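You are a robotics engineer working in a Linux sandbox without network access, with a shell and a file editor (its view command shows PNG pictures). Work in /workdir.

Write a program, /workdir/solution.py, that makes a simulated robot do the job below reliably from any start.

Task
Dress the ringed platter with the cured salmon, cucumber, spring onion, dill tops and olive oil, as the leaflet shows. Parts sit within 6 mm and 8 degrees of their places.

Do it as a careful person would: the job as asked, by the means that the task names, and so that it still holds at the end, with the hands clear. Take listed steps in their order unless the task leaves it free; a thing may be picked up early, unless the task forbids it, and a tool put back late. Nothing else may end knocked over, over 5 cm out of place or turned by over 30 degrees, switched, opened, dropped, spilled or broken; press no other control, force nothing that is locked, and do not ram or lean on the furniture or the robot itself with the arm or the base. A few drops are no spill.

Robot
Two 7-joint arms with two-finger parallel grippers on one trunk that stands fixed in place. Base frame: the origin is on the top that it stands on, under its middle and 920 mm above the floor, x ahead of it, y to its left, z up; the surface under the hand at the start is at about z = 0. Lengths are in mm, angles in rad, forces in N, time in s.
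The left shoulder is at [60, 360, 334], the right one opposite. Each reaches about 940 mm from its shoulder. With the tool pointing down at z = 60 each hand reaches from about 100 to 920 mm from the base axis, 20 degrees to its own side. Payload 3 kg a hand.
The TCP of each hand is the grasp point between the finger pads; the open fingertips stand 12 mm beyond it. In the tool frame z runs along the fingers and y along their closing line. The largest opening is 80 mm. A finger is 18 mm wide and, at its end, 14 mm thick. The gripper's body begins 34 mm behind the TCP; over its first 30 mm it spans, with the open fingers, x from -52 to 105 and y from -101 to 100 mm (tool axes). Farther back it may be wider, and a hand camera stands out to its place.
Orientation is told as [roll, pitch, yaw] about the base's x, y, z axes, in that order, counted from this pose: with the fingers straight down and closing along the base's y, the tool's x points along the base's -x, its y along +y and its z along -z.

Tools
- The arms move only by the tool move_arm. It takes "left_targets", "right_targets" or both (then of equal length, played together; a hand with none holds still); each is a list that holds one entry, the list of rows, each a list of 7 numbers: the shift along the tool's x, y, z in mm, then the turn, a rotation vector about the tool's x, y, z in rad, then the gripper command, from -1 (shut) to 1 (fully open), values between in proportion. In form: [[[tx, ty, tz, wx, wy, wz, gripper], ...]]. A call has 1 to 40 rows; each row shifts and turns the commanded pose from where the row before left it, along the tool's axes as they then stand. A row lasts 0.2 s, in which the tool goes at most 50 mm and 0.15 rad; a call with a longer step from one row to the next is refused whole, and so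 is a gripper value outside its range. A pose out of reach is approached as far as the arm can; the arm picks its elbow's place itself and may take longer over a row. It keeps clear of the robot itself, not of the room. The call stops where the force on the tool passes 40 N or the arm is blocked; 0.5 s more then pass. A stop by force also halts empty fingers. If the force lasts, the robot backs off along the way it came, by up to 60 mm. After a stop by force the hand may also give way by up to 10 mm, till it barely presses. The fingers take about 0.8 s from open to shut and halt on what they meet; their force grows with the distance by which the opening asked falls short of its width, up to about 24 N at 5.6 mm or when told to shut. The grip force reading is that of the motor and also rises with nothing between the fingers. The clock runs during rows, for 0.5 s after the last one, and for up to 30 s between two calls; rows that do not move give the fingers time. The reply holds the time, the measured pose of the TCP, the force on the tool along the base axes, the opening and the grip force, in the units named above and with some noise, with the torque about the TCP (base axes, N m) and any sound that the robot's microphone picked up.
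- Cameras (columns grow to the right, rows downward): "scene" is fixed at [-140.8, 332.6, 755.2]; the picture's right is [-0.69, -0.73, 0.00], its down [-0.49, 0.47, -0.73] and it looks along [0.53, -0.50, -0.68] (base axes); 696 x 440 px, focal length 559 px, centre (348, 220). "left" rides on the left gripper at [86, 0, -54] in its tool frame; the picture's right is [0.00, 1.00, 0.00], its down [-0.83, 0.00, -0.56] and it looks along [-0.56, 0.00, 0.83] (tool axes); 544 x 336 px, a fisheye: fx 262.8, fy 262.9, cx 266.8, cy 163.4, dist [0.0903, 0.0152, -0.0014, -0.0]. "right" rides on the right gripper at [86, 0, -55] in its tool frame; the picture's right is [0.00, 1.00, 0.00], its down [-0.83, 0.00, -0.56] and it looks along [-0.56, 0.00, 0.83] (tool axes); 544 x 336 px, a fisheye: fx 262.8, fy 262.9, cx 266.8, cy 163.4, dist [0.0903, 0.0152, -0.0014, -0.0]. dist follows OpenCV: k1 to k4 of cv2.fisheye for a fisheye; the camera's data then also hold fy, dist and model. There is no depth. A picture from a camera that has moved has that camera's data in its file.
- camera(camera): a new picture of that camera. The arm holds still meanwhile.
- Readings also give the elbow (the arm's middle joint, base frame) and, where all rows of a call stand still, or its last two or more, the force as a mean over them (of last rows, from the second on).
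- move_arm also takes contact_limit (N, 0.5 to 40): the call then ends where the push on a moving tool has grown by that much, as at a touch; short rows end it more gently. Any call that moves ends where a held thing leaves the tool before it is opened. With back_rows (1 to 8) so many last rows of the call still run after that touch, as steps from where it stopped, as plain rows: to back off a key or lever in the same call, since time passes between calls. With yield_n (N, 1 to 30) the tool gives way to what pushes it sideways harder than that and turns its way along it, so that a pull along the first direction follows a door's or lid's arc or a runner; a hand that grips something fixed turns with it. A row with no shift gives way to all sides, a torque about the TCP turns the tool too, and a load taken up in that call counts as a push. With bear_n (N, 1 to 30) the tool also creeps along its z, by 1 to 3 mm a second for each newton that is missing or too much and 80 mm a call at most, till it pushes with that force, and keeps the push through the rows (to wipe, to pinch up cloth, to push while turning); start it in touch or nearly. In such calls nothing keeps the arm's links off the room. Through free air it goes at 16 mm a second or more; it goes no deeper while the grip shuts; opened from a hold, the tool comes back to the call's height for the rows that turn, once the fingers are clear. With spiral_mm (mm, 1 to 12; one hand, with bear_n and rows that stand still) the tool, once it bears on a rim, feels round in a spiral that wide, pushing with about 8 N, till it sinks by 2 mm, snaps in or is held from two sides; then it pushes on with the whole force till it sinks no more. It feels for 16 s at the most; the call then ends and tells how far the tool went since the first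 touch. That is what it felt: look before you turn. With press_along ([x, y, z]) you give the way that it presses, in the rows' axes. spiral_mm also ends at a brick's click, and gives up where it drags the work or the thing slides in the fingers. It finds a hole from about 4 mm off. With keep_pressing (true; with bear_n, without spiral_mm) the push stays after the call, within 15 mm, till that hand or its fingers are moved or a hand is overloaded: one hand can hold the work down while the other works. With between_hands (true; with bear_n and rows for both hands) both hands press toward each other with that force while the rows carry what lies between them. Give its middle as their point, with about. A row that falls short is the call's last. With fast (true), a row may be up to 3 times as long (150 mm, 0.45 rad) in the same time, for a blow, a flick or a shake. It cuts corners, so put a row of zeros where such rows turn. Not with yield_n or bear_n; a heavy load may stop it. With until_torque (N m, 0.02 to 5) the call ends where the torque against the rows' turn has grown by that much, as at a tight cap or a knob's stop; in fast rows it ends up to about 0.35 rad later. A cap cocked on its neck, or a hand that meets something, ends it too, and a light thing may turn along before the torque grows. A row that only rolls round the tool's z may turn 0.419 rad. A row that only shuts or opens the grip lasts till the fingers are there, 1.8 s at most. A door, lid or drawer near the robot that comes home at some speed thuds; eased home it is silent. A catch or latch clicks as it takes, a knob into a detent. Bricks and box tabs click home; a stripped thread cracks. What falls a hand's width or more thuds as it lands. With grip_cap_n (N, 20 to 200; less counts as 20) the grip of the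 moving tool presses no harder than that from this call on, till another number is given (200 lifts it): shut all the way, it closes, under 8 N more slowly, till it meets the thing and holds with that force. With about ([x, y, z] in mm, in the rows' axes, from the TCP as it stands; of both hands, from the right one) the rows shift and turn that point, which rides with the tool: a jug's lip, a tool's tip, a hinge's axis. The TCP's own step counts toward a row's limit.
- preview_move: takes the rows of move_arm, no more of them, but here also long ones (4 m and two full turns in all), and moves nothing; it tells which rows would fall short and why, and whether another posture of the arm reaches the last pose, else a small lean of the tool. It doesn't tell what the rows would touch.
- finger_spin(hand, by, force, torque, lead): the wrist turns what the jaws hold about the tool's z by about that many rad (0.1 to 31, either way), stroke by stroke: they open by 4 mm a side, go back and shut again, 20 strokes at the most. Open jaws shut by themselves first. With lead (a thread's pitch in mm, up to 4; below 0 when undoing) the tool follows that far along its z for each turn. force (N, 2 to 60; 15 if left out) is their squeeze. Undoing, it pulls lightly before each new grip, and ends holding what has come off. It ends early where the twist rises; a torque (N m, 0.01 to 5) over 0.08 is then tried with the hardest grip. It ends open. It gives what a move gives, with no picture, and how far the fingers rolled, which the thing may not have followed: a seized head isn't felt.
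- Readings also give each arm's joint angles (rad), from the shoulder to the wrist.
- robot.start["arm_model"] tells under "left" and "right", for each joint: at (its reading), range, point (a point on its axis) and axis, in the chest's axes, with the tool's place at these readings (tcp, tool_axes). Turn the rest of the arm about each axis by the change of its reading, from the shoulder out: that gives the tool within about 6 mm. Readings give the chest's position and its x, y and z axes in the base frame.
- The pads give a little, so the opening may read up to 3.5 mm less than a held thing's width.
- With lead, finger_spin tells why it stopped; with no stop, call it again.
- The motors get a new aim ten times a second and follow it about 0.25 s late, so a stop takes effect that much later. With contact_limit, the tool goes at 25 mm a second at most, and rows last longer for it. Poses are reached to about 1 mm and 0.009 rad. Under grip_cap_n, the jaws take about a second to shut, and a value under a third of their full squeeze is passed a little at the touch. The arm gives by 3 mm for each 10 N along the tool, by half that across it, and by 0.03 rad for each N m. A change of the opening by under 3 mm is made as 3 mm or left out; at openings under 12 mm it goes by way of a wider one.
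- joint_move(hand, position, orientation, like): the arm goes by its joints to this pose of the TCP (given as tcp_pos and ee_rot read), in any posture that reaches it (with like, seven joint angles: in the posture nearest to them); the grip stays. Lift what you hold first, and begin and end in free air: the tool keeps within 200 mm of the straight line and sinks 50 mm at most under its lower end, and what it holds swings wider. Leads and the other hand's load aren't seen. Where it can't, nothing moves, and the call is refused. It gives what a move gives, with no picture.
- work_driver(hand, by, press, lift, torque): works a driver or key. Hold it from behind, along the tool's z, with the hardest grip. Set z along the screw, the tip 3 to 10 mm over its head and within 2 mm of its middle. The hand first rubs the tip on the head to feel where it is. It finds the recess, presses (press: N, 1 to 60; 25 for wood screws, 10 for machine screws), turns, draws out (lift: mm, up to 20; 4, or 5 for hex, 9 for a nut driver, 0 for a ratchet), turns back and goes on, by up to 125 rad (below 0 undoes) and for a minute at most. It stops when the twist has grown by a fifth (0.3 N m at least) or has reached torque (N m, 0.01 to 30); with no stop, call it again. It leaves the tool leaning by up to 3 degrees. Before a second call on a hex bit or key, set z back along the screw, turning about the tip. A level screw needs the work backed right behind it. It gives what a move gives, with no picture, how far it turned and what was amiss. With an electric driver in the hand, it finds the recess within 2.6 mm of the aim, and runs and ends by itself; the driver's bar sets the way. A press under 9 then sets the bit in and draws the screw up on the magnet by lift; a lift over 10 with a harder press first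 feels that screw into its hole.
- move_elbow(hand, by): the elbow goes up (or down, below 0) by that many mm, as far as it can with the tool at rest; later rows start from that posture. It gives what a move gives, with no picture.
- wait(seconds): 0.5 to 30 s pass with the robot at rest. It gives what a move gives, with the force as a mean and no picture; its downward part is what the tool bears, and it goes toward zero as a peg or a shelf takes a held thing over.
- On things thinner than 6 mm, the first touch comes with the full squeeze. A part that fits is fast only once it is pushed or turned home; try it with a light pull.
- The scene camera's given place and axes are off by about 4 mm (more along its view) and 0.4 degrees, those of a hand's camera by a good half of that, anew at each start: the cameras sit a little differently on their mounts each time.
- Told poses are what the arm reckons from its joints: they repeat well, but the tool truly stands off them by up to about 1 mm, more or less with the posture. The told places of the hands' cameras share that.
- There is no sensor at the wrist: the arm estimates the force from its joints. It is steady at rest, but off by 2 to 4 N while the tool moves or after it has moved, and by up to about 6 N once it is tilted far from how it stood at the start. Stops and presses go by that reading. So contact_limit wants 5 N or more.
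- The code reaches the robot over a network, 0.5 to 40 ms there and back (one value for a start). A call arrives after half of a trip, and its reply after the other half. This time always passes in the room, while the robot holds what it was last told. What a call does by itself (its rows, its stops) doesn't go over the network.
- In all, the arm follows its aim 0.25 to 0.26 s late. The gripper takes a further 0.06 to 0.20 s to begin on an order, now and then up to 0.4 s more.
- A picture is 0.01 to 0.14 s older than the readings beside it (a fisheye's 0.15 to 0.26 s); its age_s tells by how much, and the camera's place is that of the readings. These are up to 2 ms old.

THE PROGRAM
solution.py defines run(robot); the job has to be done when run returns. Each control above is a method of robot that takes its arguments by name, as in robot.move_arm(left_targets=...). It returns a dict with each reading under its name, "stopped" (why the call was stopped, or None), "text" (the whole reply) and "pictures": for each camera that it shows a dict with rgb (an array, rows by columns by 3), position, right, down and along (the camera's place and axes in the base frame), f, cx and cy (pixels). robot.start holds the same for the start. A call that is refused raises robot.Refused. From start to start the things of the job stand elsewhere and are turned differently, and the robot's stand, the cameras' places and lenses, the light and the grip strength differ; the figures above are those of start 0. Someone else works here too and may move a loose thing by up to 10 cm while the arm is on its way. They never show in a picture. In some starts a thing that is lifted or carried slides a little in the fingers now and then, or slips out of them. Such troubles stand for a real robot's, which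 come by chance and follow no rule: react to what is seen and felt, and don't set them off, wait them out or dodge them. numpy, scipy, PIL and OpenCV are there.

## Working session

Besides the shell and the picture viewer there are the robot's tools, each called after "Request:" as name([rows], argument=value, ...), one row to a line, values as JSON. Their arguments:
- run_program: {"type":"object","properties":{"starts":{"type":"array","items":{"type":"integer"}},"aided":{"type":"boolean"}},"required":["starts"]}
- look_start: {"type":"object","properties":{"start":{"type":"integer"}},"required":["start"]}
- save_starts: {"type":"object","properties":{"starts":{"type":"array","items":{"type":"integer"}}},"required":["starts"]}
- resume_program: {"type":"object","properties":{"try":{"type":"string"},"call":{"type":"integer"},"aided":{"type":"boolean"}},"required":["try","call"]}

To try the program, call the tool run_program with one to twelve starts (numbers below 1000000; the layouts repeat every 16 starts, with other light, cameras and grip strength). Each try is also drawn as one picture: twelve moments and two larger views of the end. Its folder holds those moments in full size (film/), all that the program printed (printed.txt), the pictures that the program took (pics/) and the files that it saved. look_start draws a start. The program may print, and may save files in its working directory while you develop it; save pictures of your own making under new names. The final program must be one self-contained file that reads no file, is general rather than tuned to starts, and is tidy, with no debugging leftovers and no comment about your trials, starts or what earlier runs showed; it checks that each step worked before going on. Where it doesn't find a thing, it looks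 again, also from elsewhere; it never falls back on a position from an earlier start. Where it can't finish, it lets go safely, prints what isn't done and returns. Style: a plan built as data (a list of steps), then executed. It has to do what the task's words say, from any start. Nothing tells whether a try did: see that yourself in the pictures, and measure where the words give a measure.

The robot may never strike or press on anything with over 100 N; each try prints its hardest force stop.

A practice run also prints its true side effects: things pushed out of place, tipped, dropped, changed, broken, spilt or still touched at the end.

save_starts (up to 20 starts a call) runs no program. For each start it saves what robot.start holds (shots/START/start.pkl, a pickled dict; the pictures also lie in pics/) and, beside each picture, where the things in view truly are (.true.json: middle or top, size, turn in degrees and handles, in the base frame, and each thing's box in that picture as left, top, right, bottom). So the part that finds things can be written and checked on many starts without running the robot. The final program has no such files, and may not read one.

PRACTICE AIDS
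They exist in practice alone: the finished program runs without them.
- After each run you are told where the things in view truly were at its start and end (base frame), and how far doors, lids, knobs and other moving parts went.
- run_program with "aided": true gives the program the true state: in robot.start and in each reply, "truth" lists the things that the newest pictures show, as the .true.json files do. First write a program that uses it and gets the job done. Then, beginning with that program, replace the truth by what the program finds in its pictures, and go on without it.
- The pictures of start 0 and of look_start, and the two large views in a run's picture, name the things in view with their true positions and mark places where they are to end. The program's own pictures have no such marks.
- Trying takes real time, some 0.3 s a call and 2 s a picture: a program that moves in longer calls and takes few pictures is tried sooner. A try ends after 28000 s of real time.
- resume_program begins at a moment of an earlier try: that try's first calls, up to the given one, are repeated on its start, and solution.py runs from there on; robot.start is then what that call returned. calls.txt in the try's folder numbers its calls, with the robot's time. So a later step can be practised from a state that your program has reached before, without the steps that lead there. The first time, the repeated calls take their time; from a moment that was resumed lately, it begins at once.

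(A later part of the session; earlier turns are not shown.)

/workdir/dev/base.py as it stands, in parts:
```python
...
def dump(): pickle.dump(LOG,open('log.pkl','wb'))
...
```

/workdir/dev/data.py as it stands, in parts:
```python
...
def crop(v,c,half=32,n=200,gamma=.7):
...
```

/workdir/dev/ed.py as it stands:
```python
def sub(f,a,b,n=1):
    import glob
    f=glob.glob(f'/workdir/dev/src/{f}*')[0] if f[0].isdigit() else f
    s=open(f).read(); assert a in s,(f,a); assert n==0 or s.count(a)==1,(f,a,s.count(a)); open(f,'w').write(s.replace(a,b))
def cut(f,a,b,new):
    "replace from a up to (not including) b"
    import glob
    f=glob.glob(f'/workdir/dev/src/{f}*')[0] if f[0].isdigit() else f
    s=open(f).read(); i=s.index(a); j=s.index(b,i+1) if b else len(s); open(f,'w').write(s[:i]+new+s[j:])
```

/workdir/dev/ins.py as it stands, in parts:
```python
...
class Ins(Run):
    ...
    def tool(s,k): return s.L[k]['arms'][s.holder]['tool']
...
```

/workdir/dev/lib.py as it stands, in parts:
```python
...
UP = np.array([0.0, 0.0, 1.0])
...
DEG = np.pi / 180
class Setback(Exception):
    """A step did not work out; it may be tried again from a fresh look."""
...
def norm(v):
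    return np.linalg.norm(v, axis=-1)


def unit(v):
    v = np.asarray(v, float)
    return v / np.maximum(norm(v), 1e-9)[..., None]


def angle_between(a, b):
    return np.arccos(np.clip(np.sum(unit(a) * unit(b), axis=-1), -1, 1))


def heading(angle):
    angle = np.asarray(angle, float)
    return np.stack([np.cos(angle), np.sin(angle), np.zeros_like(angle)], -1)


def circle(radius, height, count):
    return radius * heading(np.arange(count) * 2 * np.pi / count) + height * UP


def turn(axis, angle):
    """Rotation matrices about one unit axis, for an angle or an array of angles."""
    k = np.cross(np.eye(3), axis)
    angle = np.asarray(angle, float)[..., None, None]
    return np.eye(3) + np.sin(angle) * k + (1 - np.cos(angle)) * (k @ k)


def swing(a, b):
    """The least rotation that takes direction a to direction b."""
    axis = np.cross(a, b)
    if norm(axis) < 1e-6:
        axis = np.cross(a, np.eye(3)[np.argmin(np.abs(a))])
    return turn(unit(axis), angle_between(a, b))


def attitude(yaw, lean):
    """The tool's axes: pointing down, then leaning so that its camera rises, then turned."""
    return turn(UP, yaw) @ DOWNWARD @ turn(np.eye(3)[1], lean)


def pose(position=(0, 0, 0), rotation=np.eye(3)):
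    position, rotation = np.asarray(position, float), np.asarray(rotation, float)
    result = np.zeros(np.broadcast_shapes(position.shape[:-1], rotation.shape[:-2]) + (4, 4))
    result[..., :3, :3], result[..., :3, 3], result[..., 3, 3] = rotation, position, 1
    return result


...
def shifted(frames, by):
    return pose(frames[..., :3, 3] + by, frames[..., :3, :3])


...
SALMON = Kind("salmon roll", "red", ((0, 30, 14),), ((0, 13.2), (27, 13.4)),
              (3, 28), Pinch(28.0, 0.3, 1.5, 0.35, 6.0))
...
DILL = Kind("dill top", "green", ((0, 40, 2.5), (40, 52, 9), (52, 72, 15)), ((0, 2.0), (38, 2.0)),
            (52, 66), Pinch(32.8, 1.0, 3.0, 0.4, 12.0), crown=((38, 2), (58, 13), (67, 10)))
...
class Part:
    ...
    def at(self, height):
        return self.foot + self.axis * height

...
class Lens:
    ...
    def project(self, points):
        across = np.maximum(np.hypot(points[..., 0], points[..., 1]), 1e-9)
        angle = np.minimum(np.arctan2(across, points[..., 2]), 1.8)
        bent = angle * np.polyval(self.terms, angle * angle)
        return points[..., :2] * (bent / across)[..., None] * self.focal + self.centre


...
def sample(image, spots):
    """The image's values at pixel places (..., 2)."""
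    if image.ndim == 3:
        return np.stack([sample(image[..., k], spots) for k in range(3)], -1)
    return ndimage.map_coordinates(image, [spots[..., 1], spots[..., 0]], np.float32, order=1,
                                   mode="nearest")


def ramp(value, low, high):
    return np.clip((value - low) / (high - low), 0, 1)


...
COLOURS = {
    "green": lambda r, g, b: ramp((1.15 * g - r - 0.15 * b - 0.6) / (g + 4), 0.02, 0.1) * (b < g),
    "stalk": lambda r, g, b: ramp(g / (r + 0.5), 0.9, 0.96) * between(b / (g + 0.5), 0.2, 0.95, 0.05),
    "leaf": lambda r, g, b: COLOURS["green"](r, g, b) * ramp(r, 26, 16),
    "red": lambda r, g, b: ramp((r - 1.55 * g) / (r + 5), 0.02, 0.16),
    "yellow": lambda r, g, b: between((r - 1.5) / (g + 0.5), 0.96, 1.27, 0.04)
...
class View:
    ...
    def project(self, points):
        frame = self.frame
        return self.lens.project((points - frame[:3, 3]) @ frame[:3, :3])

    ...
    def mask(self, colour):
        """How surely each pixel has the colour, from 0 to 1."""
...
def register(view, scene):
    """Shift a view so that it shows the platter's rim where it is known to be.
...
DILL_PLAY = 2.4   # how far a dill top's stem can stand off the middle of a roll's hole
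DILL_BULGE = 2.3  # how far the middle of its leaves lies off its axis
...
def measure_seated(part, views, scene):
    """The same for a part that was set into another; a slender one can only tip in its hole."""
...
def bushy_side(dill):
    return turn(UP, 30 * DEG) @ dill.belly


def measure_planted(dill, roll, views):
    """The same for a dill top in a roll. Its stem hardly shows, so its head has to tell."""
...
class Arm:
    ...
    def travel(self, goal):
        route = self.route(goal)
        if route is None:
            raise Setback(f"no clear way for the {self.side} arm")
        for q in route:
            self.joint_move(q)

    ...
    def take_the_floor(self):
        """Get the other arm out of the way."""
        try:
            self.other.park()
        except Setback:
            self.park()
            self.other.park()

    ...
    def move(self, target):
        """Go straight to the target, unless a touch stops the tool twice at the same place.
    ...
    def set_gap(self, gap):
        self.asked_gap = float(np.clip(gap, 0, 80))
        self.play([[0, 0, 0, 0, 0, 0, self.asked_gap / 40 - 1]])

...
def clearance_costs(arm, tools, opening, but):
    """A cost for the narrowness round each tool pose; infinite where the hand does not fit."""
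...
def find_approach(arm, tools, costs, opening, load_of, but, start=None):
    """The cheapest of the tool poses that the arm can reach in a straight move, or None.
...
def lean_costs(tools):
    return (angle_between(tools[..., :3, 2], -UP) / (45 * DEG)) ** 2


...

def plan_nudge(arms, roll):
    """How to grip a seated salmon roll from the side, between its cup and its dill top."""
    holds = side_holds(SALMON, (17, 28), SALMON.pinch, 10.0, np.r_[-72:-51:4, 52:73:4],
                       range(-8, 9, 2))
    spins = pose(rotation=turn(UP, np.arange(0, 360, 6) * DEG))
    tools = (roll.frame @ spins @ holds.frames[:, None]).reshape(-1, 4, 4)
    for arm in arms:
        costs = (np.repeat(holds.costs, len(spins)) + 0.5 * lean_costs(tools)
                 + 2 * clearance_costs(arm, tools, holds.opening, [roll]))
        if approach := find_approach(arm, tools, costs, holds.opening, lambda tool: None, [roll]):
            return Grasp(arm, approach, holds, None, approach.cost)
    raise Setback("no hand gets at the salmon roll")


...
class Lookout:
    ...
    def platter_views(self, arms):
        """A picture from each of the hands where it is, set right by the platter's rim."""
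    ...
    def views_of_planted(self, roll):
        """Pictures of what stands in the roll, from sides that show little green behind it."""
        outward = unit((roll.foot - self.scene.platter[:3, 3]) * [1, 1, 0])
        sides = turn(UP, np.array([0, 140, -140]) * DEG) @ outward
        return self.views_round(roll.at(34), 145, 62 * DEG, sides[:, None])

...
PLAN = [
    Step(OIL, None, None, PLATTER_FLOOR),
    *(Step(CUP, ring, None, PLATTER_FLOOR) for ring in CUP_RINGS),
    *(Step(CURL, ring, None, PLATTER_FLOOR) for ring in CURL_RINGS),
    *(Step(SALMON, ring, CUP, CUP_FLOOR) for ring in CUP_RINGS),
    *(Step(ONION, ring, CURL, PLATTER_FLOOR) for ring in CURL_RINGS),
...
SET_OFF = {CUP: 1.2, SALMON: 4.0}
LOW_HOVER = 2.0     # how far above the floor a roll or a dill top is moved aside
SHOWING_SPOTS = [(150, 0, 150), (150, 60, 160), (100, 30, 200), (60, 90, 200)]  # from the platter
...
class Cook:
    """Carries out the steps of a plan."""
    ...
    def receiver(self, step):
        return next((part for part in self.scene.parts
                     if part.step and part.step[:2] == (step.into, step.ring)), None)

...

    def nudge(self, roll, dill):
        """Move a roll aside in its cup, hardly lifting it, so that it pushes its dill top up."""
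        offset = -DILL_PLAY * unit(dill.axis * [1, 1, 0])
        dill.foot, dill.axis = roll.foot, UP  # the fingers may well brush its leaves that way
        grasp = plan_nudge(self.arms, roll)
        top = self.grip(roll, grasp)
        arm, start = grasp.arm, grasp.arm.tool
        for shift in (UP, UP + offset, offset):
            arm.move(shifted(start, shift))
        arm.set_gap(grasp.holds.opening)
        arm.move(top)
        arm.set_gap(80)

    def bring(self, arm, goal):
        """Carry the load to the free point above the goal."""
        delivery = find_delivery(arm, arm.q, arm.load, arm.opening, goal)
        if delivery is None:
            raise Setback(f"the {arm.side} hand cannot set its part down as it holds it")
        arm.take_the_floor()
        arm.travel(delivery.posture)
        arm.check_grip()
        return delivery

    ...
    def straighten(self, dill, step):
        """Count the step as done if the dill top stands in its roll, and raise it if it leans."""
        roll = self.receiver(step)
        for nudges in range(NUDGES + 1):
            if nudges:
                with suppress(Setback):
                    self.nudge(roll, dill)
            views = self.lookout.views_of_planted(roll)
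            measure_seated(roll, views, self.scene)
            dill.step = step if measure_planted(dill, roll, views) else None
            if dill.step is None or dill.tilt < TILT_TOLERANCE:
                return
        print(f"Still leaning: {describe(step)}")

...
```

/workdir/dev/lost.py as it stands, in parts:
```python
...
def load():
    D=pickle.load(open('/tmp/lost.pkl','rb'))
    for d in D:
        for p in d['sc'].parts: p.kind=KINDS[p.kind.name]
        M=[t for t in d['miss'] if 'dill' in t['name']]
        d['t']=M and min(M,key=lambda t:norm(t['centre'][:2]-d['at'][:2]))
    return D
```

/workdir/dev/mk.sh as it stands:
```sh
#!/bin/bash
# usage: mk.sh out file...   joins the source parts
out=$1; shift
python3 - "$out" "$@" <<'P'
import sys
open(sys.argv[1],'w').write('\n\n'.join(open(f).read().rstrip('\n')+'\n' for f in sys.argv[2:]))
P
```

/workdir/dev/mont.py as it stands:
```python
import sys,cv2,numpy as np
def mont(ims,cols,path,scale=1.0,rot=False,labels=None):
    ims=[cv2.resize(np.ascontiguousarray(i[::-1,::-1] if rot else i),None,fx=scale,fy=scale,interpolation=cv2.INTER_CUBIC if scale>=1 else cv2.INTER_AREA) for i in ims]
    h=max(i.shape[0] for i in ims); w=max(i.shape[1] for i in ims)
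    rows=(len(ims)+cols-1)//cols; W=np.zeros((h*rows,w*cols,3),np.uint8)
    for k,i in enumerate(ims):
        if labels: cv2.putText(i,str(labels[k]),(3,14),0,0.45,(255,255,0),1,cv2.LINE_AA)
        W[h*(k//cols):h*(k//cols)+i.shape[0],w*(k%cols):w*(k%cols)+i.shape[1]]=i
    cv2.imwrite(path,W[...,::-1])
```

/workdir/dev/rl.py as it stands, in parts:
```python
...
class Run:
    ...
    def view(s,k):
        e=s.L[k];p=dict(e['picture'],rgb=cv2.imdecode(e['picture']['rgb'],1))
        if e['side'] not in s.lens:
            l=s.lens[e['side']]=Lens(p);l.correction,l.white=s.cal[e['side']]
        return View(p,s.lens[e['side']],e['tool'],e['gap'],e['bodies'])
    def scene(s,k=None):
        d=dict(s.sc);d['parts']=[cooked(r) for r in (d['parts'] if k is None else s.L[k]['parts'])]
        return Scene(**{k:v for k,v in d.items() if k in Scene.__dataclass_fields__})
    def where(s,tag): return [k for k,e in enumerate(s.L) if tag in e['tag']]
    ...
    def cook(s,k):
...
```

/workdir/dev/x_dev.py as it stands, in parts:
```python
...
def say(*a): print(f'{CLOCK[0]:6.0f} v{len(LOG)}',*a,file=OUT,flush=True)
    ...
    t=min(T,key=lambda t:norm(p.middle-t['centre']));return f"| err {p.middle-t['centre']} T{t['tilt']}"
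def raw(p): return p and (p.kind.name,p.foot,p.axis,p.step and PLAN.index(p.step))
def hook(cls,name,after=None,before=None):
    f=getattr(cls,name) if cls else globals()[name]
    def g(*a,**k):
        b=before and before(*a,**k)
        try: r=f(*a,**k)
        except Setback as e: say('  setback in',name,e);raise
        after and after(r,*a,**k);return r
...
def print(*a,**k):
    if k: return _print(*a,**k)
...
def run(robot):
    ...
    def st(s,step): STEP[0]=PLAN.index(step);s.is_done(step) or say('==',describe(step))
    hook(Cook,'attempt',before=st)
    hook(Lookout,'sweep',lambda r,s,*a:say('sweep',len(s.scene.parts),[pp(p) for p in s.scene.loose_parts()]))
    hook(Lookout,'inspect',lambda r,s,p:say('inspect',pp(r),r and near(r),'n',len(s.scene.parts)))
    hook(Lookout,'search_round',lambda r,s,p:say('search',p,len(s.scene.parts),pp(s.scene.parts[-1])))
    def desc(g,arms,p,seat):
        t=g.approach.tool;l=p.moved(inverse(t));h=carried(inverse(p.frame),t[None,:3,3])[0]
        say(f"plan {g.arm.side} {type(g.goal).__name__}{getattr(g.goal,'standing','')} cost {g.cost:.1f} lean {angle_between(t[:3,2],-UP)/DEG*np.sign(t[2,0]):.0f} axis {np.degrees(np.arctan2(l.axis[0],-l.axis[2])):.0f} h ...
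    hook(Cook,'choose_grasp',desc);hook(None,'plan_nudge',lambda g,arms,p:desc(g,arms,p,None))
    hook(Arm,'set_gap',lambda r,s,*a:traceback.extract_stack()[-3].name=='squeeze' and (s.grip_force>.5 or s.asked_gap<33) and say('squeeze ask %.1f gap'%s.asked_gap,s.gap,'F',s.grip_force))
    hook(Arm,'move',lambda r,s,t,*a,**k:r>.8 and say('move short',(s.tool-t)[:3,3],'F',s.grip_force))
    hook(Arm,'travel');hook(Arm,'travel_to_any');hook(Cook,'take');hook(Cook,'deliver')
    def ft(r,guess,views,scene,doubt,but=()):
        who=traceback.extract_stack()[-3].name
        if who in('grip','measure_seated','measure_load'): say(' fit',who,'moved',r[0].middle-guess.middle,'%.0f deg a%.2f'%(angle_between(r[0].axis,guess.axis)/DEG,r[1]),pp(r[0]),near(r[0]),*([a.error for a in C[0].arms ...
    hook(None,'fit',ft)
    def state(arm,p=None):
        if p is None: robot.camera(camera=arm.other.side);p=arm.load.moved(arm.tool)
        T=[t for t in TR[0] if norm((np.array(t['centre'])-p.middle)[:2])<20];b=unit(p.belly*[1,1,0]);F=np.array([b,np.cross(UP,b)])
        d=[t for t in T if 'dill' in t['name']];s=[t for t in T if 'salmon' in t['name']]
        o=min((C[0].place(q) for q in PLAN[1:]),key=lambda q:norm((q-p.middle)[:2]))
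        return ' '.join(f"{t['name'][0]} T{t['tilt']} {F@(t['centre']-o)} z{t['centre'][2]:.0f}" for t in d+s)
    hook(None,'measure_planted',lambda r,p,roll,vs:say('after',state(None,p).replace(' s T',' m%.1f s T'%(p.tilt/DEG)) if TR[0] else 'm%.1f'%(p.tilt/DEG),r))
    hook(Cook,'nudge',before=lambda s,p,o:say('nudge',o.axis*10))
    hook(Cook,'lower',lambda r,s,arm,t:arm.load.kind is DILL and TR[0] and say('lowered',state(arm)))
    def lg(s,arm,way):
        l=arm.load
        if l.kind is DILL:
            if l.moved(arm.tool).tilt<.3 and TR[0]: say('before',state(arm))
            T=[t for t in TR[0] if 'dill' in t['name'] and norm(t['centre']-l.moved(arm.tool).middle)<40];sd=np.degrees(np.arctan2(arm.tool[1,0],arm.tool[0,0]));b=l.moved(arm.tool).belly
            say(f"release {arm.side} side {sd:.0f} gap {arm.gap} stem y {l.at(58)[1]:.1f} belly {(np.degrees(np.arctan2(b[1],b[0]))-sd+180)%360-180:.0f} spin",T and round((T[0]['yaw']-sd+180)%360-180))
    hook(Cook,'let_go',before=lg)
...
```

```bash
cd /workdir/dev; export OMP_NUM_THREADS=1; cat > t80.py <<'E'
from rl import *
import sys
D=[]
for d in sorted(glob.glob('/workdir/runs/060_*')):
    R=Run(d.split('/')[-1]);ks=R.where('views_of_planted')
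    for a in range(0,len(ks),3):
        k=ks[a];e=R.L[k];sc=R.scene(k);st=PLAN[e['step']]
        roll=[p for p in sc.parts if p.step and p.step[:2]==(SALMON,st.ring)][0]
        T=[t for j in ks[a:a+3] for t in R.L[j]['truth'] if norm((np.array(t['centre'])-roll.foot)[:2])<20]
        td=[t for t in T if 'dill' in t['name']][0];ts=[t for t in T if 'salmon' in t['name']][0]
        vs=[R.view(j) for j in ks[a:a+3]]
        for v in vs: register(v,sc)
        measure_seated(roll,vs,sc)
        D.append(dict(run=d[-3:],k=k,ring=st.ring,td=td,ts=ts,vs=vs,roll=roll,sc=sc))
        for v in vs: v.masks.clear()
pickle.dump(D,open('/tmp/p060.pkl','wb'))
print(D[0]['td'])
for d in D:
    roll=d['roll'];td=d['td'];y=td['yaw']*DEG
    off=np.array(td['centre'])-d['ts']['centre']-turn(UP,y)@[1.6,-2.45,0]
    offsets = np.mgrid[-22:23, -22:23, 44:66].reshape(3, -1).T
    leaves = np.prod([sample(view.mask("leaf"), view.project(roll.foot + offsets)) for view in d['vs']], 0)
    head = leaves @ offsets / (leaves.sum() + 1) - DILL_BULGE * heading(y)
    ang=lambda v:round((np.degrees(np.arctan2(v[1],v[0])-y)+180)%360-180)
    print(d['run'],d['k'],d['ring'],'T',td['tilt'],'yaw',td['yaw'],'z',td['centre'][2],'off %.1f@%d'%(norm(off[:2]),ang(off)),'head %.1f@%d'%(norm(head[:2]),ang(head)),'rollerr',(roll.middle-d['ts']['centre'])[:2])
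E
python3 t80.py
```

```text
{'name': 'dill top', 'centre': [422.0, -119.0, 54.0], 'size': [30.0, 32.0, 72.0], 'yaw': 179.0, 'tilt': 8, 'foot_top_z': [16.0, 92.0]}
189 175 0 T 8 yaw 179.0 z 54.0 off 3.0@151 head 8.0@165 rollerr [-0.7 -0.5]
189 179 0 T 9 yaw 174.0 z 54.0 off 3.6@-151 head 8.9@-154 rollerr [-0.3 -0.1]
189 183 0 T 8 yaw 175.0 z 54.0 off 4.2@-139 head 8.4@-160 rollerr [-0.5  0.3]
189 187 0 T 9 yaw 175.0 z 54.0 off 4.2@-139 head 6.7@-151 rollerr [-0.1 -0.2]
189 203 2 T 7 yaw -140.0 z 54.0 off 3.0@162 head 7.9@-173 rollerr [-0.1 -1.6]
189 207 2 T 9 yaw -142.0 z 54.0 off 4.1@-125 head 10.1@-128 rollerr [-0.2 -0.5]
189 211 2 T 9 yaw -143.0 z 54.0 off 4.0@-123 head 10.5@-128 rollerr [-0.2 -0.5]
189 215 2 T 6 yaw -143.0 z 54.0 off 3.0@-122 head 10.2@-125 rollerr [-0. -1.]
189 231 4 T 9 yaw 152.0 z 54.0 off 3.0@168 head 7.3@-178 rollerr [ 0.1 -1.1]
189 235 4 T 5 yaw 143.0 z 54.0 off 3.2@-68 head 7.9@-84 rollerr [ 0.5 -1.3]
189 239 4 T 5 yaw 143.0 z 54.0 off 3.2@-68 head 7.7@-91 rollerr [ 0.4 -1. ]
189 243 4 T 8 yaw 142.0 z 53.0 off 3.2@-66 head 9.3@-88 rollerr [ 0.3 -1. ]
190 199 0 T 8 yaw 180.0 z 54.0 off 2.6@170 head 5.5@154 rollerr [1.3 0.7]
190 203 0 T 9 yaw 179.0 z 54.0 off 2.6@-167 head 5.0@-171 rollerr [1.1 0.3]
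190 219 2 T 9 yaw -140.0 z 54.0 off 3.5@178 head 8.8@-180 rollerr [-0.4 -0. ]
190 223 2 T 8 yaw -140.0 z 54.0 off 3.3@-144 head 8.7@-147 rollerr [-0.7  0.2]
190 227 2 T 9 yaw -139.0 z 54.0 off 3.7@-161 head 8.4@-154 rollerr [-0.1 -0.1]
190 231 2 T 9 yaw -137.0 z 54.0 off 3.4@-147 head 9.4@-160 rollerr [-0.5  0.2]
190 251 4 T 8 yaw -164.0 z 54.0 off 2.5@-170 head 8.6@-177 rollerr [-1.4  0.3]
190 255 4 T 9 yaw -167.0 z 53.0 off 3.5@-71 head 7.4@-105 rollerr [-1.1  0.1]
190 259 4 T 9 yaw -167.0 z 53.0 off 3.1@-86 head 6.8@-112 rollerr [-0.8 -0. ]
190 263 4 T 9 yaw -167.0 z 53.0 off 3.5@-71 head 6.5@-99 rollerr [-0.9 -0.2]
191 204 0 T 9 yaw -179.0 z 54.0 off 3.0@151 head 7.9@155 rollerr [-0.6 -0.1]
191 208 0 T 8 yaw -178.0 z 54.0 off 2.2@138 head 7.4@138 rollerr [-0.5  0.9]
191 212 0 T 9 yaw -179.0 z 54.0 off 3.7@172 head 7.8@155 rollerr [0.3 0.7]
191 216 0 T 9 yaw 180.0 z 54.0 off 2.6@170 head 4.2@-172 rollerr [-1.   0.3]
191 232 2 T 8 yaw -130.0 z 54.0 off 3.3@-176 head 7.5@-164 rollerr [0.3 0.5]
191 236 2 T 7 yaw -131.0 z 54.0 off 2.8@-158 head 7.6@-147 rollerr [-0.   0.3]
191 240 2 T 8 yaw -126.0 z 54.0 off 3.0@142 head 6.5@165 rollerr [ 0.6 -0.1]
191 244 2 T 7 yaw -126.0 z 54.0 off 3.6@90 head 4.4@96 rollerr [ 0.5 -0.1]
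191 264 4 T 9 yaw -160.0 z 54.0 off 3.4@164 head 7.9@166 rollerr [ 0.1 -0.2]
191 268 4 T 5 yaw -159.0 z 54.0 off 3.7@-85 head 5.6@-126 rollerr [0.2 0.2]
191 272 4 T 9 yaw -158.0 z 53.0 off 3.7@-86 head 8.0@-116 rollerr [0.4 0.3]
191 276 4 T 9 yaw -157.0 z 53.0 off 2.8@-79 head 7.3@-115 rollerr [ 0.3 -0.2]
193 171 0 T 8 yaw -178.0 z 54.0 off 2.8@-169 head 6.8@168 rollerr [ 0.9 -0.4]
193 175 0 T 7 yaw 160.0 z 54.0 off 3.5@1 head 5.1@21 rollerr [ 0.8 -0.3]
193 191 2 T 7 yaw -150.0 z 54.0 off 2.7@165 head 7.3@-172 rollerr [-0.4 -1.5]
193 195 2 T 8 yaw -150.0 z 54.0 off 2.7@165 head 7.5@-169 rollerr [ 0.4 -1.4]
193 199 2 T 8 yaw -146.0 z 54.0 off 2.7@143 head 6.6@169 rollerr [ 0.  -1.3]
193 203 2 T 7 yaw -144.0 z 54.0 off 2.7@94 head 5.1@127 rollerr [-0.3 -0.7]
193 219 4 T 6 yaw -160.0 z 54.0 off 2.7@-172 head 8.3@-169 rollerr [-0.9 -1.1]
193 223 4 T 9 yaw -163.0 z 53.0 off 3.4@-129 head 10.1@-140 rollerr [-0.2 -1.3]
193 227 4 T 8 yaw -161.0 z 53.0 off 3.2@-115 head 9.6@-135 rollerr [-0.3 -0.6]
193 231 4 T 9 yaw -160.0 z 53.0 off 3.6@-83 head 8.7@-119 rollerr [-0.9 -0.8]
195 184 0 T 8 yaw -179.0 z 54.0 off 3.7@172 head 6.8@166 rollerr [1.  0.2]
195 188 0 T 7 yaw -180.0 z 54.0 off 3.6@-171 head 6.2@-176 rollerr [0.9 0.1]
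195 192 0 T 8 yaw 180.0 z 54.0 off 2.6@170 head 6.6@178 rollerr [ 0.  -0.3]
195 196 0 T 9 yaw 180.0 z 54.0 off 2.6@170 head 7.2@-173 rollerr [ 0.2 -0.6]
195 212 2 T 9 yaw -129.0 z 54.0 off 4.0@172 head 8.5@179 rollerr [-0.3 -0.3]
195 216 2 T 9 yaw -130.0 z 54.0 off 3.8@-154 head 9.8@-153 rollerr [-0.1  0. ]
195 220 2 T 9 yaw -130.0 z 54.0 off 2.8@-159 head 8.8@-153 rollerr [ 0.1 -0.7]
195 224 2 T 8 yaw -128.0 z 54.0 off 2.1@149 head 7.6@172 rollerr [-0.5 -0.8]
195 240 4 T 9 yaw -158.0 z 54.0 off 3.4@164 head 9.7@166 rollerr [-0.7 -0.4]
195 244 4 T 7 yaw -160.0 z 54.0 off 2.8@57 head 4.0@103 rollerr [-0.9 -0.1]
196 208 0 T 9 yaw -140.0 z 54.0 off 2.8@-170 head 7.6@155 rollerr [-0.7  1.1]
196 212 0 T 9 yaw -140.0 z 54.0 off 3.5@178 head 6.1@162 rollerr [0.3 0.9]
196 216 0 T 9 yaw -143.0 z 54.0 off 3.4@179 head 6.8@166 rollerr [0.3 0.8]
196 220 0 T 9 yaw -141.0 z 54.0 off 3.5@178 head 5.2@178 rollerr [ 0.4 -0. ]
196 240 2 T 6 yaw -131.0 z 54.0 off 3.2@-175 head 6.9@-166 rollerr [-0.1  0.5]
196 244 2 T 9 yaw -128.0 z 54.0 off 2.9@-160 head 8.3@-164 rollerr [-0.5  0.9]
196 248 2 T 9 yaw -127.0 z 54.0 off 3.9@-157 head 8.8@-149 rollerr [0.2 0.8]
196 252 2 T 9 yaw -125.0 z 54.0 off 3.0@-163 head 8.4@-161 rollerr [-0.3  0.2]
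196 272 4 T 9 yaw -171.0 z 54.0 off 3.1@-173 head 7.6@-178 rollerr [ 0.8 -0. ]
196 276 4 T 7 yaw -170.0 z 54.0 off 3.3@62 head 3.6@100 rollerr [ 0.  -0.3]
197 171 0 T 6 yaw 179.0 z 54.0 off 3.0@-148 head 5.4@-167 rollerr [0.6 0.1]
197 175 0 T 9 yaw 167.0 z 53.0 off 4.2@-4 head 6.0@-7 rollerr [-0.1 -0.4]
197 179 0 T 3 yaw 166.0 z 54.0 off 2.4@-17 head 3.4@-33 rollerr [ 0.3 -0.7]
197 195 2 T 9 yaw -140.0 z 54.0 off 3.0@162 head 8.1@176 rollerr [-1.2  0.9]
197 199 2 T 8 yaw -142.0 z 54.0 off 3.1@-142 head 8.3@-155 rollerr [-1.   0.5]
197 203 2 T 9 yaw -139.0 z 54.0 off 3.2@-128 head 8.3@-147 rollerr [-1.1  0.1]
197 207 2 T 8 yaw -140.0 z 53.0 off 3.8@-95 head 8.4@-120 rollerr [-0.7  0.7]
197 223 4 T 7 yaw -160.0 z 54.0 off 3.4@164 head 7.7@173 rollerr [-0.9  0.1]
197 227 4 T 9 yaw -160.0 z 53.0 off 3.3@-99 head 7.4@-131 rollerr [-0.4  0.1]
197 231 4 T 8 yaw -159.0 z 53.0 off 3.3@-100 head 7.0@-129 rollerr [-1.   0.5]
197 235 4 T 8 yaw -158.0 z 53.0 off 3.4@-102 head 7.0@-135 rollerr [-0.8  0.4]
198 194 0 T 9 yaw -130.0 z 54.0 off 2.0@149 head 7.1@150 rollerr [0.1 0.2]
198 198 0 T 9 yaw -129.0 z 54.0 off 2.9@123 head 7.3@123 rollerr [0.5 0.8]
198 202 0 T 8 yaw -128.0 z 54.0 off 2.9@123 head 7.3@135 rollerr [0.2 0.2]
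198 206 0 T 8 yaw -126.0 z 54.0 off 2.9@123 head 6.5@125 rollerr [0.6 0.5]
198 223 2 T 9 yaw -133.0 z 54.0 off 3.2@160 head 10.2@155 rollerr [-0.7 -0.5]
198 227 2 T 9 yaw -139.0 z 54.0 off 3.2@-128 head 8.2@-155 rollerr [-1.  -0.1]
198 231 2 T 9 yaw -140.0 z 54.0 off 3.4@-109 head 7.2@-148 rollerr [-0.8  0.1]
198 235 2 T 9 yaw -140.0 z 54.0 off 4.2@-127 head 7.6@-151 rollerr [-0.1  0.3]
198 251 4 T 8 yaw 159.0 z 54.0 off 3.2@166 head 6.7@-170 rollerr [ 0.6 -2.2]
198 255 4 T 6 yaw 159.0 z 54.0 off 3.2@85 head 4.1@92 rollerr [-0.  -1.6]
200 175 0 T 9 yaw 180.0 z 54.0 off 2.6@170 head 8.2@171 rollerr [-0.4 -1.4]
200 179 0 T 8 yaw -180.0 z 54.0 off 3.6@173 head 8.0@179 rollerr [-0.1 -1.7]
200 183 0 T 9 yaw -180.0 z 54.0 off 3.6@-171 head 8.2@-171 rollerr [-0.2 -1. ]
200 187 0 T 9 yaw 179.0 z 54.0 off 3.6@173 head 8.2@-176 rollerr [-0.7 -1.6]
200 207 2 T 8 yaw -121.0 z 54.0 off 2.9@169 head 7.8@168 rollerr [-0.7  0. ]
200 211 2 T 9 yaw -122.0 z 54.0 off 3.2@-165 head 8.1@-169 rollerr [ 0.  -0.2]
200 215 2 T 8 yaw -117.0 z 54.0 off 2.5@-174 head 8.5@176 rollerr [-0.8 -0.4]
200 219 2 T 9 yaw -116.0 z 54.0 off 3.5@-169 head 9.1@-171 rollerr [-0.2 -0.4]
200 235 4 T 9 yaw -169.0 z 54.0 off 3.0@167 head 8.6@179 rollerr [-0.1 -0.7]
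200 239 4 T 9 yaw -171.0 z 53.0 off 3.0@-79 head 8.1@-94 rollerr [ 0.4 -1.3]
200 243 4 T 8 yaw -171.0 z 53.0 off 4.0@-84 head 8.4@-108 rollerr [ 0.2 -1.1]
200 247 4 T 9 yaw -169.0 z 53.0 off 4.0@-87 head 9.0@-110 rollerr [-0.1 -0.8]
202 200 0 T 6 yaw 179.0 z 54.0 off 3.5@46 head 4.8@57 rollerr [0.8 0.1]
202 216 2 T 9 yaw -150.0 z 54.0 off 2.7@165 head 8.1@-175 rollerr [ 0.  -0.2]
202 220 2 T 6 yaw -151.0 z 54.0 off 3.9@-98 head 9.8@-110 rollerr [-0.   0.7]
202 224 2 T 7 yaw -151.0 z 53.0 off 3.0@-91 head 9.2@-99 rollerr [0.6 0.6]
202 228 2 T 9 yaw -151.0 z 53.0 off 3.0@-91 head 11.0@-98 rollerr [ 1.1 -0.2]
202 248 4 T 9 yaw -159.0 z 54.0 off 3.6@180 head 10.2@173 rollerr [-0.4  0.5]
202 252 4 T 8 yaw -160.0 z 53.0 off 3.6@-83 head 8.0@-116 rollerr [-0.2  0.1]
202 256 4 T 9 yaw -160.0 z 53.0 off 3.6@-83 head 7.6@-121 rollerr [-0.6 -0.1]
202 260 4 T 8 yaw -159.0 z 53.0 off 3.3@-100 head 7.7@-138 rollerr [-0.2  0.9]
```

```bash
cd /workdir/dev; export OMP_NUM_THREADS=1; cat > t81.py <<'E'
from rl import *
D=pickle.load(open('/tmp/p060.pkl','rb'))
COLOURS['dill']=lambda r,g,b: ramp((g-1.6*r+0.45*b)/(g+3),0.12,0.26)*(b<0.9*g)
offsets = np.mgrid[-22:23, -22:23, 44:66].reshape(3, -1).T
G=np.stack(np.mgrid[-24:24.1:.5,-24:24.1:.5,42:76:3],-1);acc=0;n=0;rows=[]
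for d in D:
    roll=d['roll'];td=d['td'];y=td['yaw']*DEG;r=[]
    for c in ('leaf','dill'):
        leaves = np.prod([sample(view.mask(c), view.project(roll.foot + offsets)) for view in d['vs']], 0)
        head = leaves @ offsets / (leaves.sum() + 1);r+=[*(turn(UP,-y)@head),leaves.sum()]
    off=np.array(td['centre'])-d['ts']['centre']-turn(UP,y)@[1.6,-2.45,0];off[2]=0
    rows.append([*(turn(UP,-y)@off)[:2],td['tilt']]+r)
    if td['tilt']>=8:
        axis=unit(UP+unit(off)*.15)
        P=roll.foot+head-head[2]*axis+G@(swing(UP,axis)@turn(UP,y)).T
        for v in d['vs']: acc=acc+sample(v.mask('dill'),v.project(P));n+=1
    for v in d['vs']: v.masks.clear()
rows=np.array(rows);np.save('/tmp/rows.npy',rows)
for k in (3,7):
    A=np.c_[rows[:,:2],np.ones(len(rows))];c=np.linalg.lstsq(A,rows[:,k:k+2],rcond=None)[0];print(c.round(2).tolist(),(A@c-rows[:,k:k+2]).std(0).round(2).tolist(),np.percentile(rows[:,k+3],[0,10,50,90,100]),rows[:,k+2].mean())
acc/=n;np.save('/tmp/acc.npy',acc)
ims=[]
for k in range(acc.shape[2]):
    im=cv2.applyColorMap((ramp(acc[:,:,k].T[::-1],.4,1)*255).astype(np.uint8),cv2.COLORMAP_JET)[...,::-1];im=cv2.resize(im,(291,291),interpolation=cv2.INTER_NEAREST)
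    for r in (1,60,90): cv2.circle(im,(145,145),r,(255,255,255))
    ims.append(im)
for d in D[::40]:
    for v in d['vs'][:2]: ims.append(crop(v,d['roll'].at(45),45,291)[0])
mont(ims,6,'../v/a.png',labels=[str(z) for z in range(42,76,3)]+['']*6)
E
python3 t81.py
```

```text
[[1.68, -0.16], [0.2, 1.86], [-0.15, -0.68]] [1.19, 1.57] [1888.2 2869.9 3830.7 4769.1 5775.2] 54.392353022244635
[[1.63, -0.28], [0.08, 1.88], [-0.01, 0.43]] [1.34, 1.56] [  93.8  194.9  399.8  720.6 1327.6] 53.95596695842513
```

View /workdir/v/a.png

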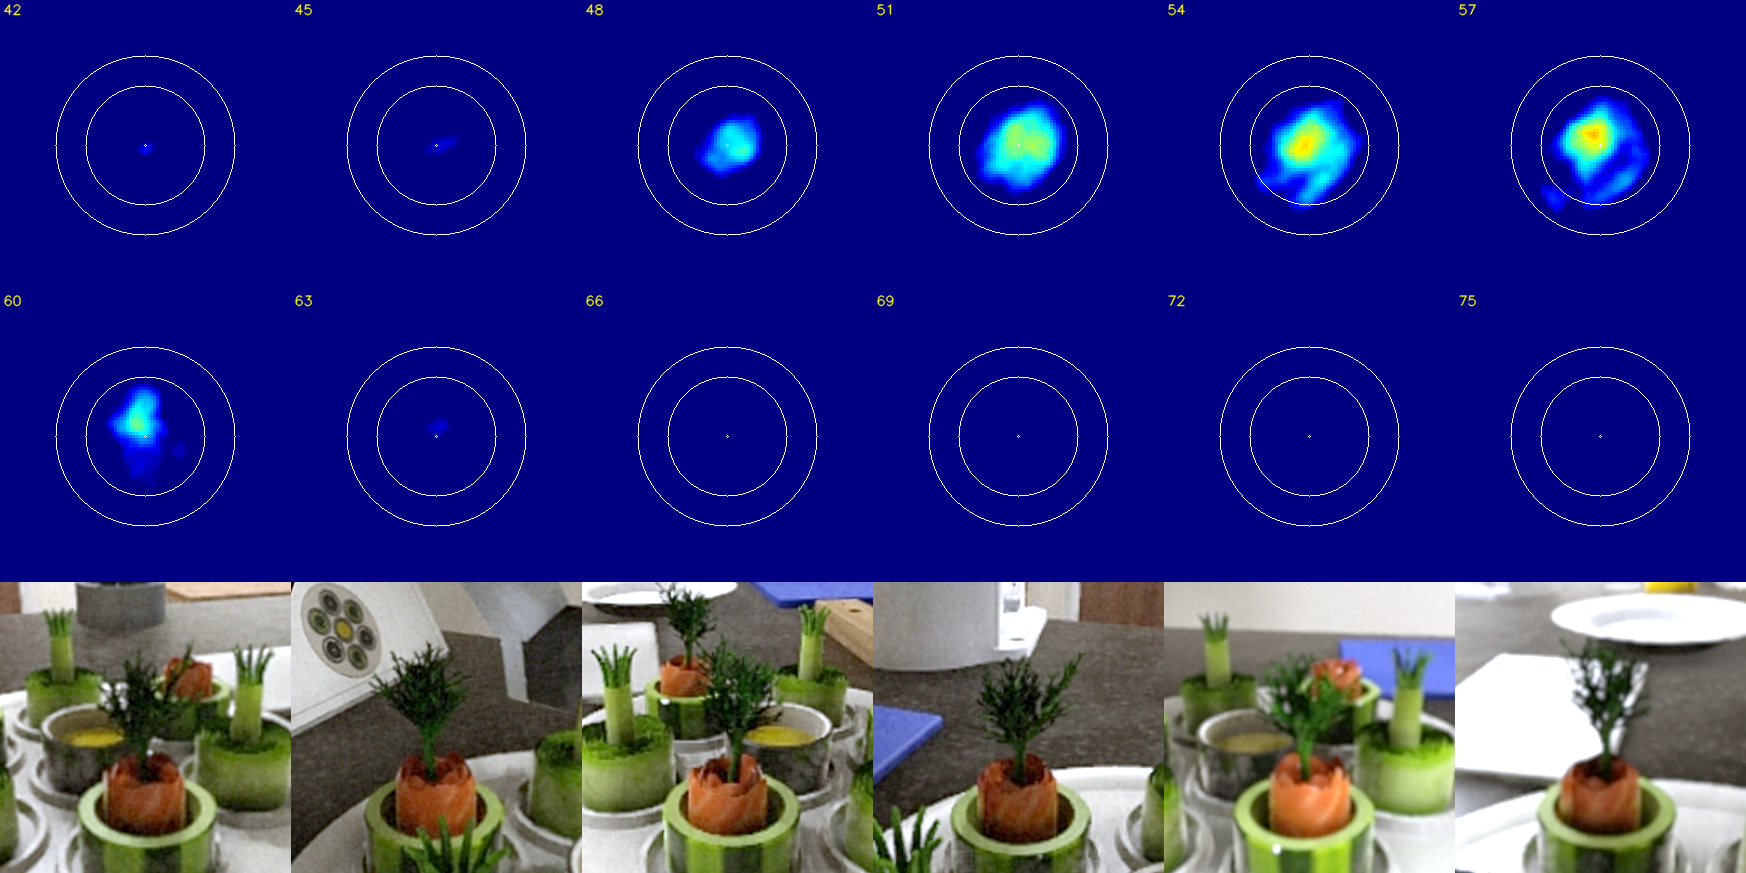

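```bash
cd /workdir/dev; export OMP_NUM_THREADS=1; sed -n '/^def attitude/,/^def inverse/p' src/10_geom.py; cat > /tmp/e.py <<'E'
from ed import *
cut('70','def plan_nudge',None,'''def plan_straddle(arms, dill, point, opening):
    """An arm, and how it gets its fingers before and behind a dill top's head at the point."""
    x, y, _ = bushy_side(dill)
    yaws = np.arctan2(y, x) + np.array([[-90], [90]]) * DEG
    tools = pose(point, attitude(yaws, np.arange(-48, 49, 8) * DEG)).reshape(-1, 4, 4)
    for arm in arms:
        costs = lean_costs(tools) + clearance_costs(arm, tools, opening, [dill])
        if approach := find_approach(arm, tools, costs, opening, lambda tool: None, [dill]):
            return arm, approach
    raise Setback("no hand gets at the dill top")
''')
cut('85','    def nudge(','    def bring(','''    def raise_head(self, dill, roll, extra):
        """Push a leaning dill top upright, with its head loose between the fingers.

        It is tipped to its back first, which brings its foot to the wall on its bushy side.
        """
        head, side, opening = HEAD_LEVEL, bushy_side(dill), HEAD_WIDTH + 2 * HEAD_SLACK
        arm, approach = plan_straddle(self.arms, dill, roll.at(head) + 3 * dill.belly, opening + 26)
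        arm.take_the_floor()
        arm.travel(approach.posture)
        self.lookout.platter_views([arm])
        arm.set_gap(opening)
        now = (dill.at(head) - roll.foot) * [1, 1, 0]
        upright = (DILL_PLAY + extra) * side + 2 * UP
        for shift in (now + 25 * UP, now, now - HEAD_SLACK * side,
                      -(3 * DILL_PLAY + HEAD_SLACK) * side, upright + (HEAD_SLACK - 2) * side,
                      upright + HEAD_SLACK * side, upright, approach.way):
            arm.move(shifted(approach.tool, shift - arm.error))
        arm.set_gap(80)

''')
sub('85','self.nudge(roll, dill)','self.raise_head(dill, roll, 0.5)')
sub('85','''LOW_HOVER = 2.0 ''','''HEAD_LEVEL, HEAD_WIDTH = 62.0, 30.6  # where a dill top is widest, and how wide
HEAD_SLACK = 8.0    # the room on each side of it between loose fingers
LOW_HOVER = 2.0 ''')
sub('x_dev.py',";hook(None,'plan_nudge',lambda g,arms,p:desc(g,arms,p,None))","")
sub('x_dev.py',"hook(Cook,'nudge',before=lambda s,p,o:say('nudge',o.axis*10))","hook(Cook,'raise_head',before=lambda s,p,o,x:say('raise %.1f'%x))")
sub('x_dev.py',"else 'm%.1f'%(p.tilt/DEG),r))","else 'm%.1f'%(p.tilt/DEG),r,'dir',ang(p.axis,bushy_side(p)),'spin',[ang(heading(t['yaw']*DEG),bushy_side(p)) for t in TR[0] if 'dill' in t['name'] and norm(p.middle-t['centre'])<25]))")
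sub('x_dev.py',"def raw(p):","def ang(a,b): return round((np.degrees(np.arctan2(a[1],a[0])-np.arctan2(b[1],b[0]))+180)%360-180)\ndef raw(p):")
E
PYTHONPATH=. python3 /tmp/e.py
cat > x_push.py <<'E'
def EXTRA(env):
    rng=np.random.default_rng()
    def straighten(self,dill,step):
        roll=self.receiver(step)
        def meas():
            views = self.lookout.views_of_planted(roll)
            measure_seated(roll, views, self.scene)
            dill.step = step if measure_planted(dill, roll, views) else None
            return dill.step
        if not meas(): return
        for k in range(4):
            with suppress(Setback):
                if dill.tilt<7*DEG:
                    a=rng.choice([0,60,120,180,-120,-60]);say('FORCED',a)
                    self.raise_head(dill2(self,dill,a),roll,5.0);dill.belly=turn(UP,-a*DEG)@dill.belly
                    if not meas(): return
                self.raise_head(dill,roll,rng.choice([-2,-1,0,1,2]))
                if not meas(): return
    def dill2(self,dill,a): dill.belly=turn(UP,a*DEG)@dill.belly;return dill
    Cook.straighten=straighten
E
./mk.sh lib.py src/*.py; ./mk.sh ../solution.py src/*.py x_dev.py x_push.py
cat > t82.py <<'E'
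from rl import *
import sys,time
for n in (189,190,198,202):
    R=Run(f'060_start{n}');ks=R.where('views_of_planted');seen=set()
    for k in ks[2::3]:
        st=PLAN[R.L[k]['step']]
        if st in seen: continue
        seen.add(st)
        for a in (150,210,270):
            c=R.cook(k);roll=c.receiver(st);dill=min((p for p in c.scene.parts if p.kind is DILL),key=lambda p:norm(p.foot-roll.foot));dill.belly=heading(a*DEG)
            c.lookout.platter_views=lambda a:0;t=time.time()
            try:
                arm,ap=plan_straddle(c.arms,dill,roll.at(62),73);c.raise_head(dill,roll,.5);print(n,st.ring,a,arm.side,round(angle_between(ap.tool[:3,2],-UP)/DEG),ap.way,round(ap.cost,1),round(time.time()-t,1))
            except Setback as e: print(n,st.ring,a,e)
E
python3 t82.py
```

```text
def attitude(yaw, lean):
    """The tool's axes: pointing down, then leaning so that its camera rises, then turned."""
    return turn(UP, yaw) @ DOWNWARD @ turn(np.eye(3)[1], lean)


def pose(position=(0, 0, 0), rotation=np.eye(3)):
    position, rotation = np.asarray(position, float), np.asarray(rotation, float)
    result = np.zeros(np.broadcast_shapes(position.shape[:-1], rotation.shape[:-2]) + (4, 4))
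    result[..., :3, :3], result[..., :3, 3], result[..., 3, 3] = rotation, position, 1
    return result


def inverse(frames):
189 0 150 right 0 [ 0.  0. 55.] 0.0 0.4
189 0 210 right 8 [ 0.  0. 55.] 0.0 0.4
189 0 270 right 8 [ 0.  0. 55.] 0.0 0.4
189 2 150 right 8 [ 0.  0. 55.] 0.6 0.2
189 2 210 right 8 [ 0.  0. 55.] 0.1 0.2
189 2 270 right 8 [ 0.  0. 55.] 0.0 0.2
189 4 150 right 32 [ 0.  0. 55.] 0.6 0.2
189 4 210 right 32 [ 0.  0. 55.] 0.7 0.3
189 4 270 right 24 [ 0.  0. 55.] 0.4 0.4
190 0 150 right 0 [ 0.  0. 55.] 0.0 0.2
190 0 210 right 0 [ 0.  0. 55.] 0.0 0.2
190 0 270 right 0 [ 0.  0. 55.] 0.0 0.2
190 2 150 right 16 [ 0.  0. 55.] 0.2 0.2
190 2 210 right 24 [ 0.  0. 55.] 0.4 0.2
190 2 270 right 16 [ 0.  0. 55.] 0.1 0.2
190 4 150 right 16 [ 0.  0. 55.] 1.0 0.2
190 4 210 right 40 [ 0.  0. 55.] 1.1 0.4
190 4 270 right 32 [ 0.  0. 55.] 0.5 0.4
198 0 150 right 0 [ 0.  0. 55.] 0.5 0.4
198 0 210 right 16 [ 0.  0. 55.] 0.1 0.4
198 0 270 right 16 [ 0.  0. 55.] 0.1 0.4
198 2 150 right 24 [ 0.  0. 55.] 1.1 0.2
198 2 210 right 32 [ 0.  0. 55.] 0.9 0.2
198 2 270 right 32 [ 0.  0. 55.] 0.6 0.3
198 4 150 right 8 [ 0.  0. 55.] 1.5 0.2
198 4 210 right 16 [ 0.  0. 55.] 1.0 0.4
198 4 270 right 40 [ 0.  0. 55.] 1.1 0.4
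202 0 150 right 0 [ 0.  0. 55.] 0.0 0.4
202 0 210 right 8 [ 0.  0. 55.] 0.0 0.4
202 0 270 right 0 [ 0.  0. 55.] 0.0 0.4
202 2 150 right 8 [ 0.  0. 55.] 0.5 0.2
202 2 210 right 8 [ 0.  0. 55.] 0.1 0.2
202 2 270 right 8 [ 0.  0. 55.] 0.0 0.2
202 4 150 right 32 [ 0.  0. 55.] 0.6 0.2
202 4 210 right 32 [ 0.  0. 55.] 0.7 0.4
202 4 270 right 24 [ 0.  0. 55.] 0.3 0.4
```

```bash
cd /workdir/dev; cat > x_push.py <<'E'
def EXTRA(env):
    rng=np.random.default_rng()
    def straighten(self,dill,step):
        roll=self.receiver(step)
        def meas():
            views = self.lookout.views_of_planted(roll)
            measure_seated(roll, views, self.scene)
            dill.step = step if measure_planted(dill, roll, views) else None
            return dill.step
        if not meas(): return
        for k in range(4):
            if dill.tilt<7*DEG:
                a=rng.choice([0,60,120,180,-120,-60]);say('FORCED',a);bs=bushy_side
                globals()['bushy_side']=lambda d:turn(UP,a*DEG)@bs(d)
                with suppress(Setback): self.raise_head(dill,roll,5.0)
                globals()['bushy_side']=bs
                if not meas(): return
            with suppress(Setback): self.raise_head(dill,roll,rng.choice([-2,-1,0,1,2]))
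            if not meas(): return
    Cook.straighten=straighten
E
./mk.sh ../solution.py src/*.py x_dev.py x_push.py
```

```text
(no output)
```

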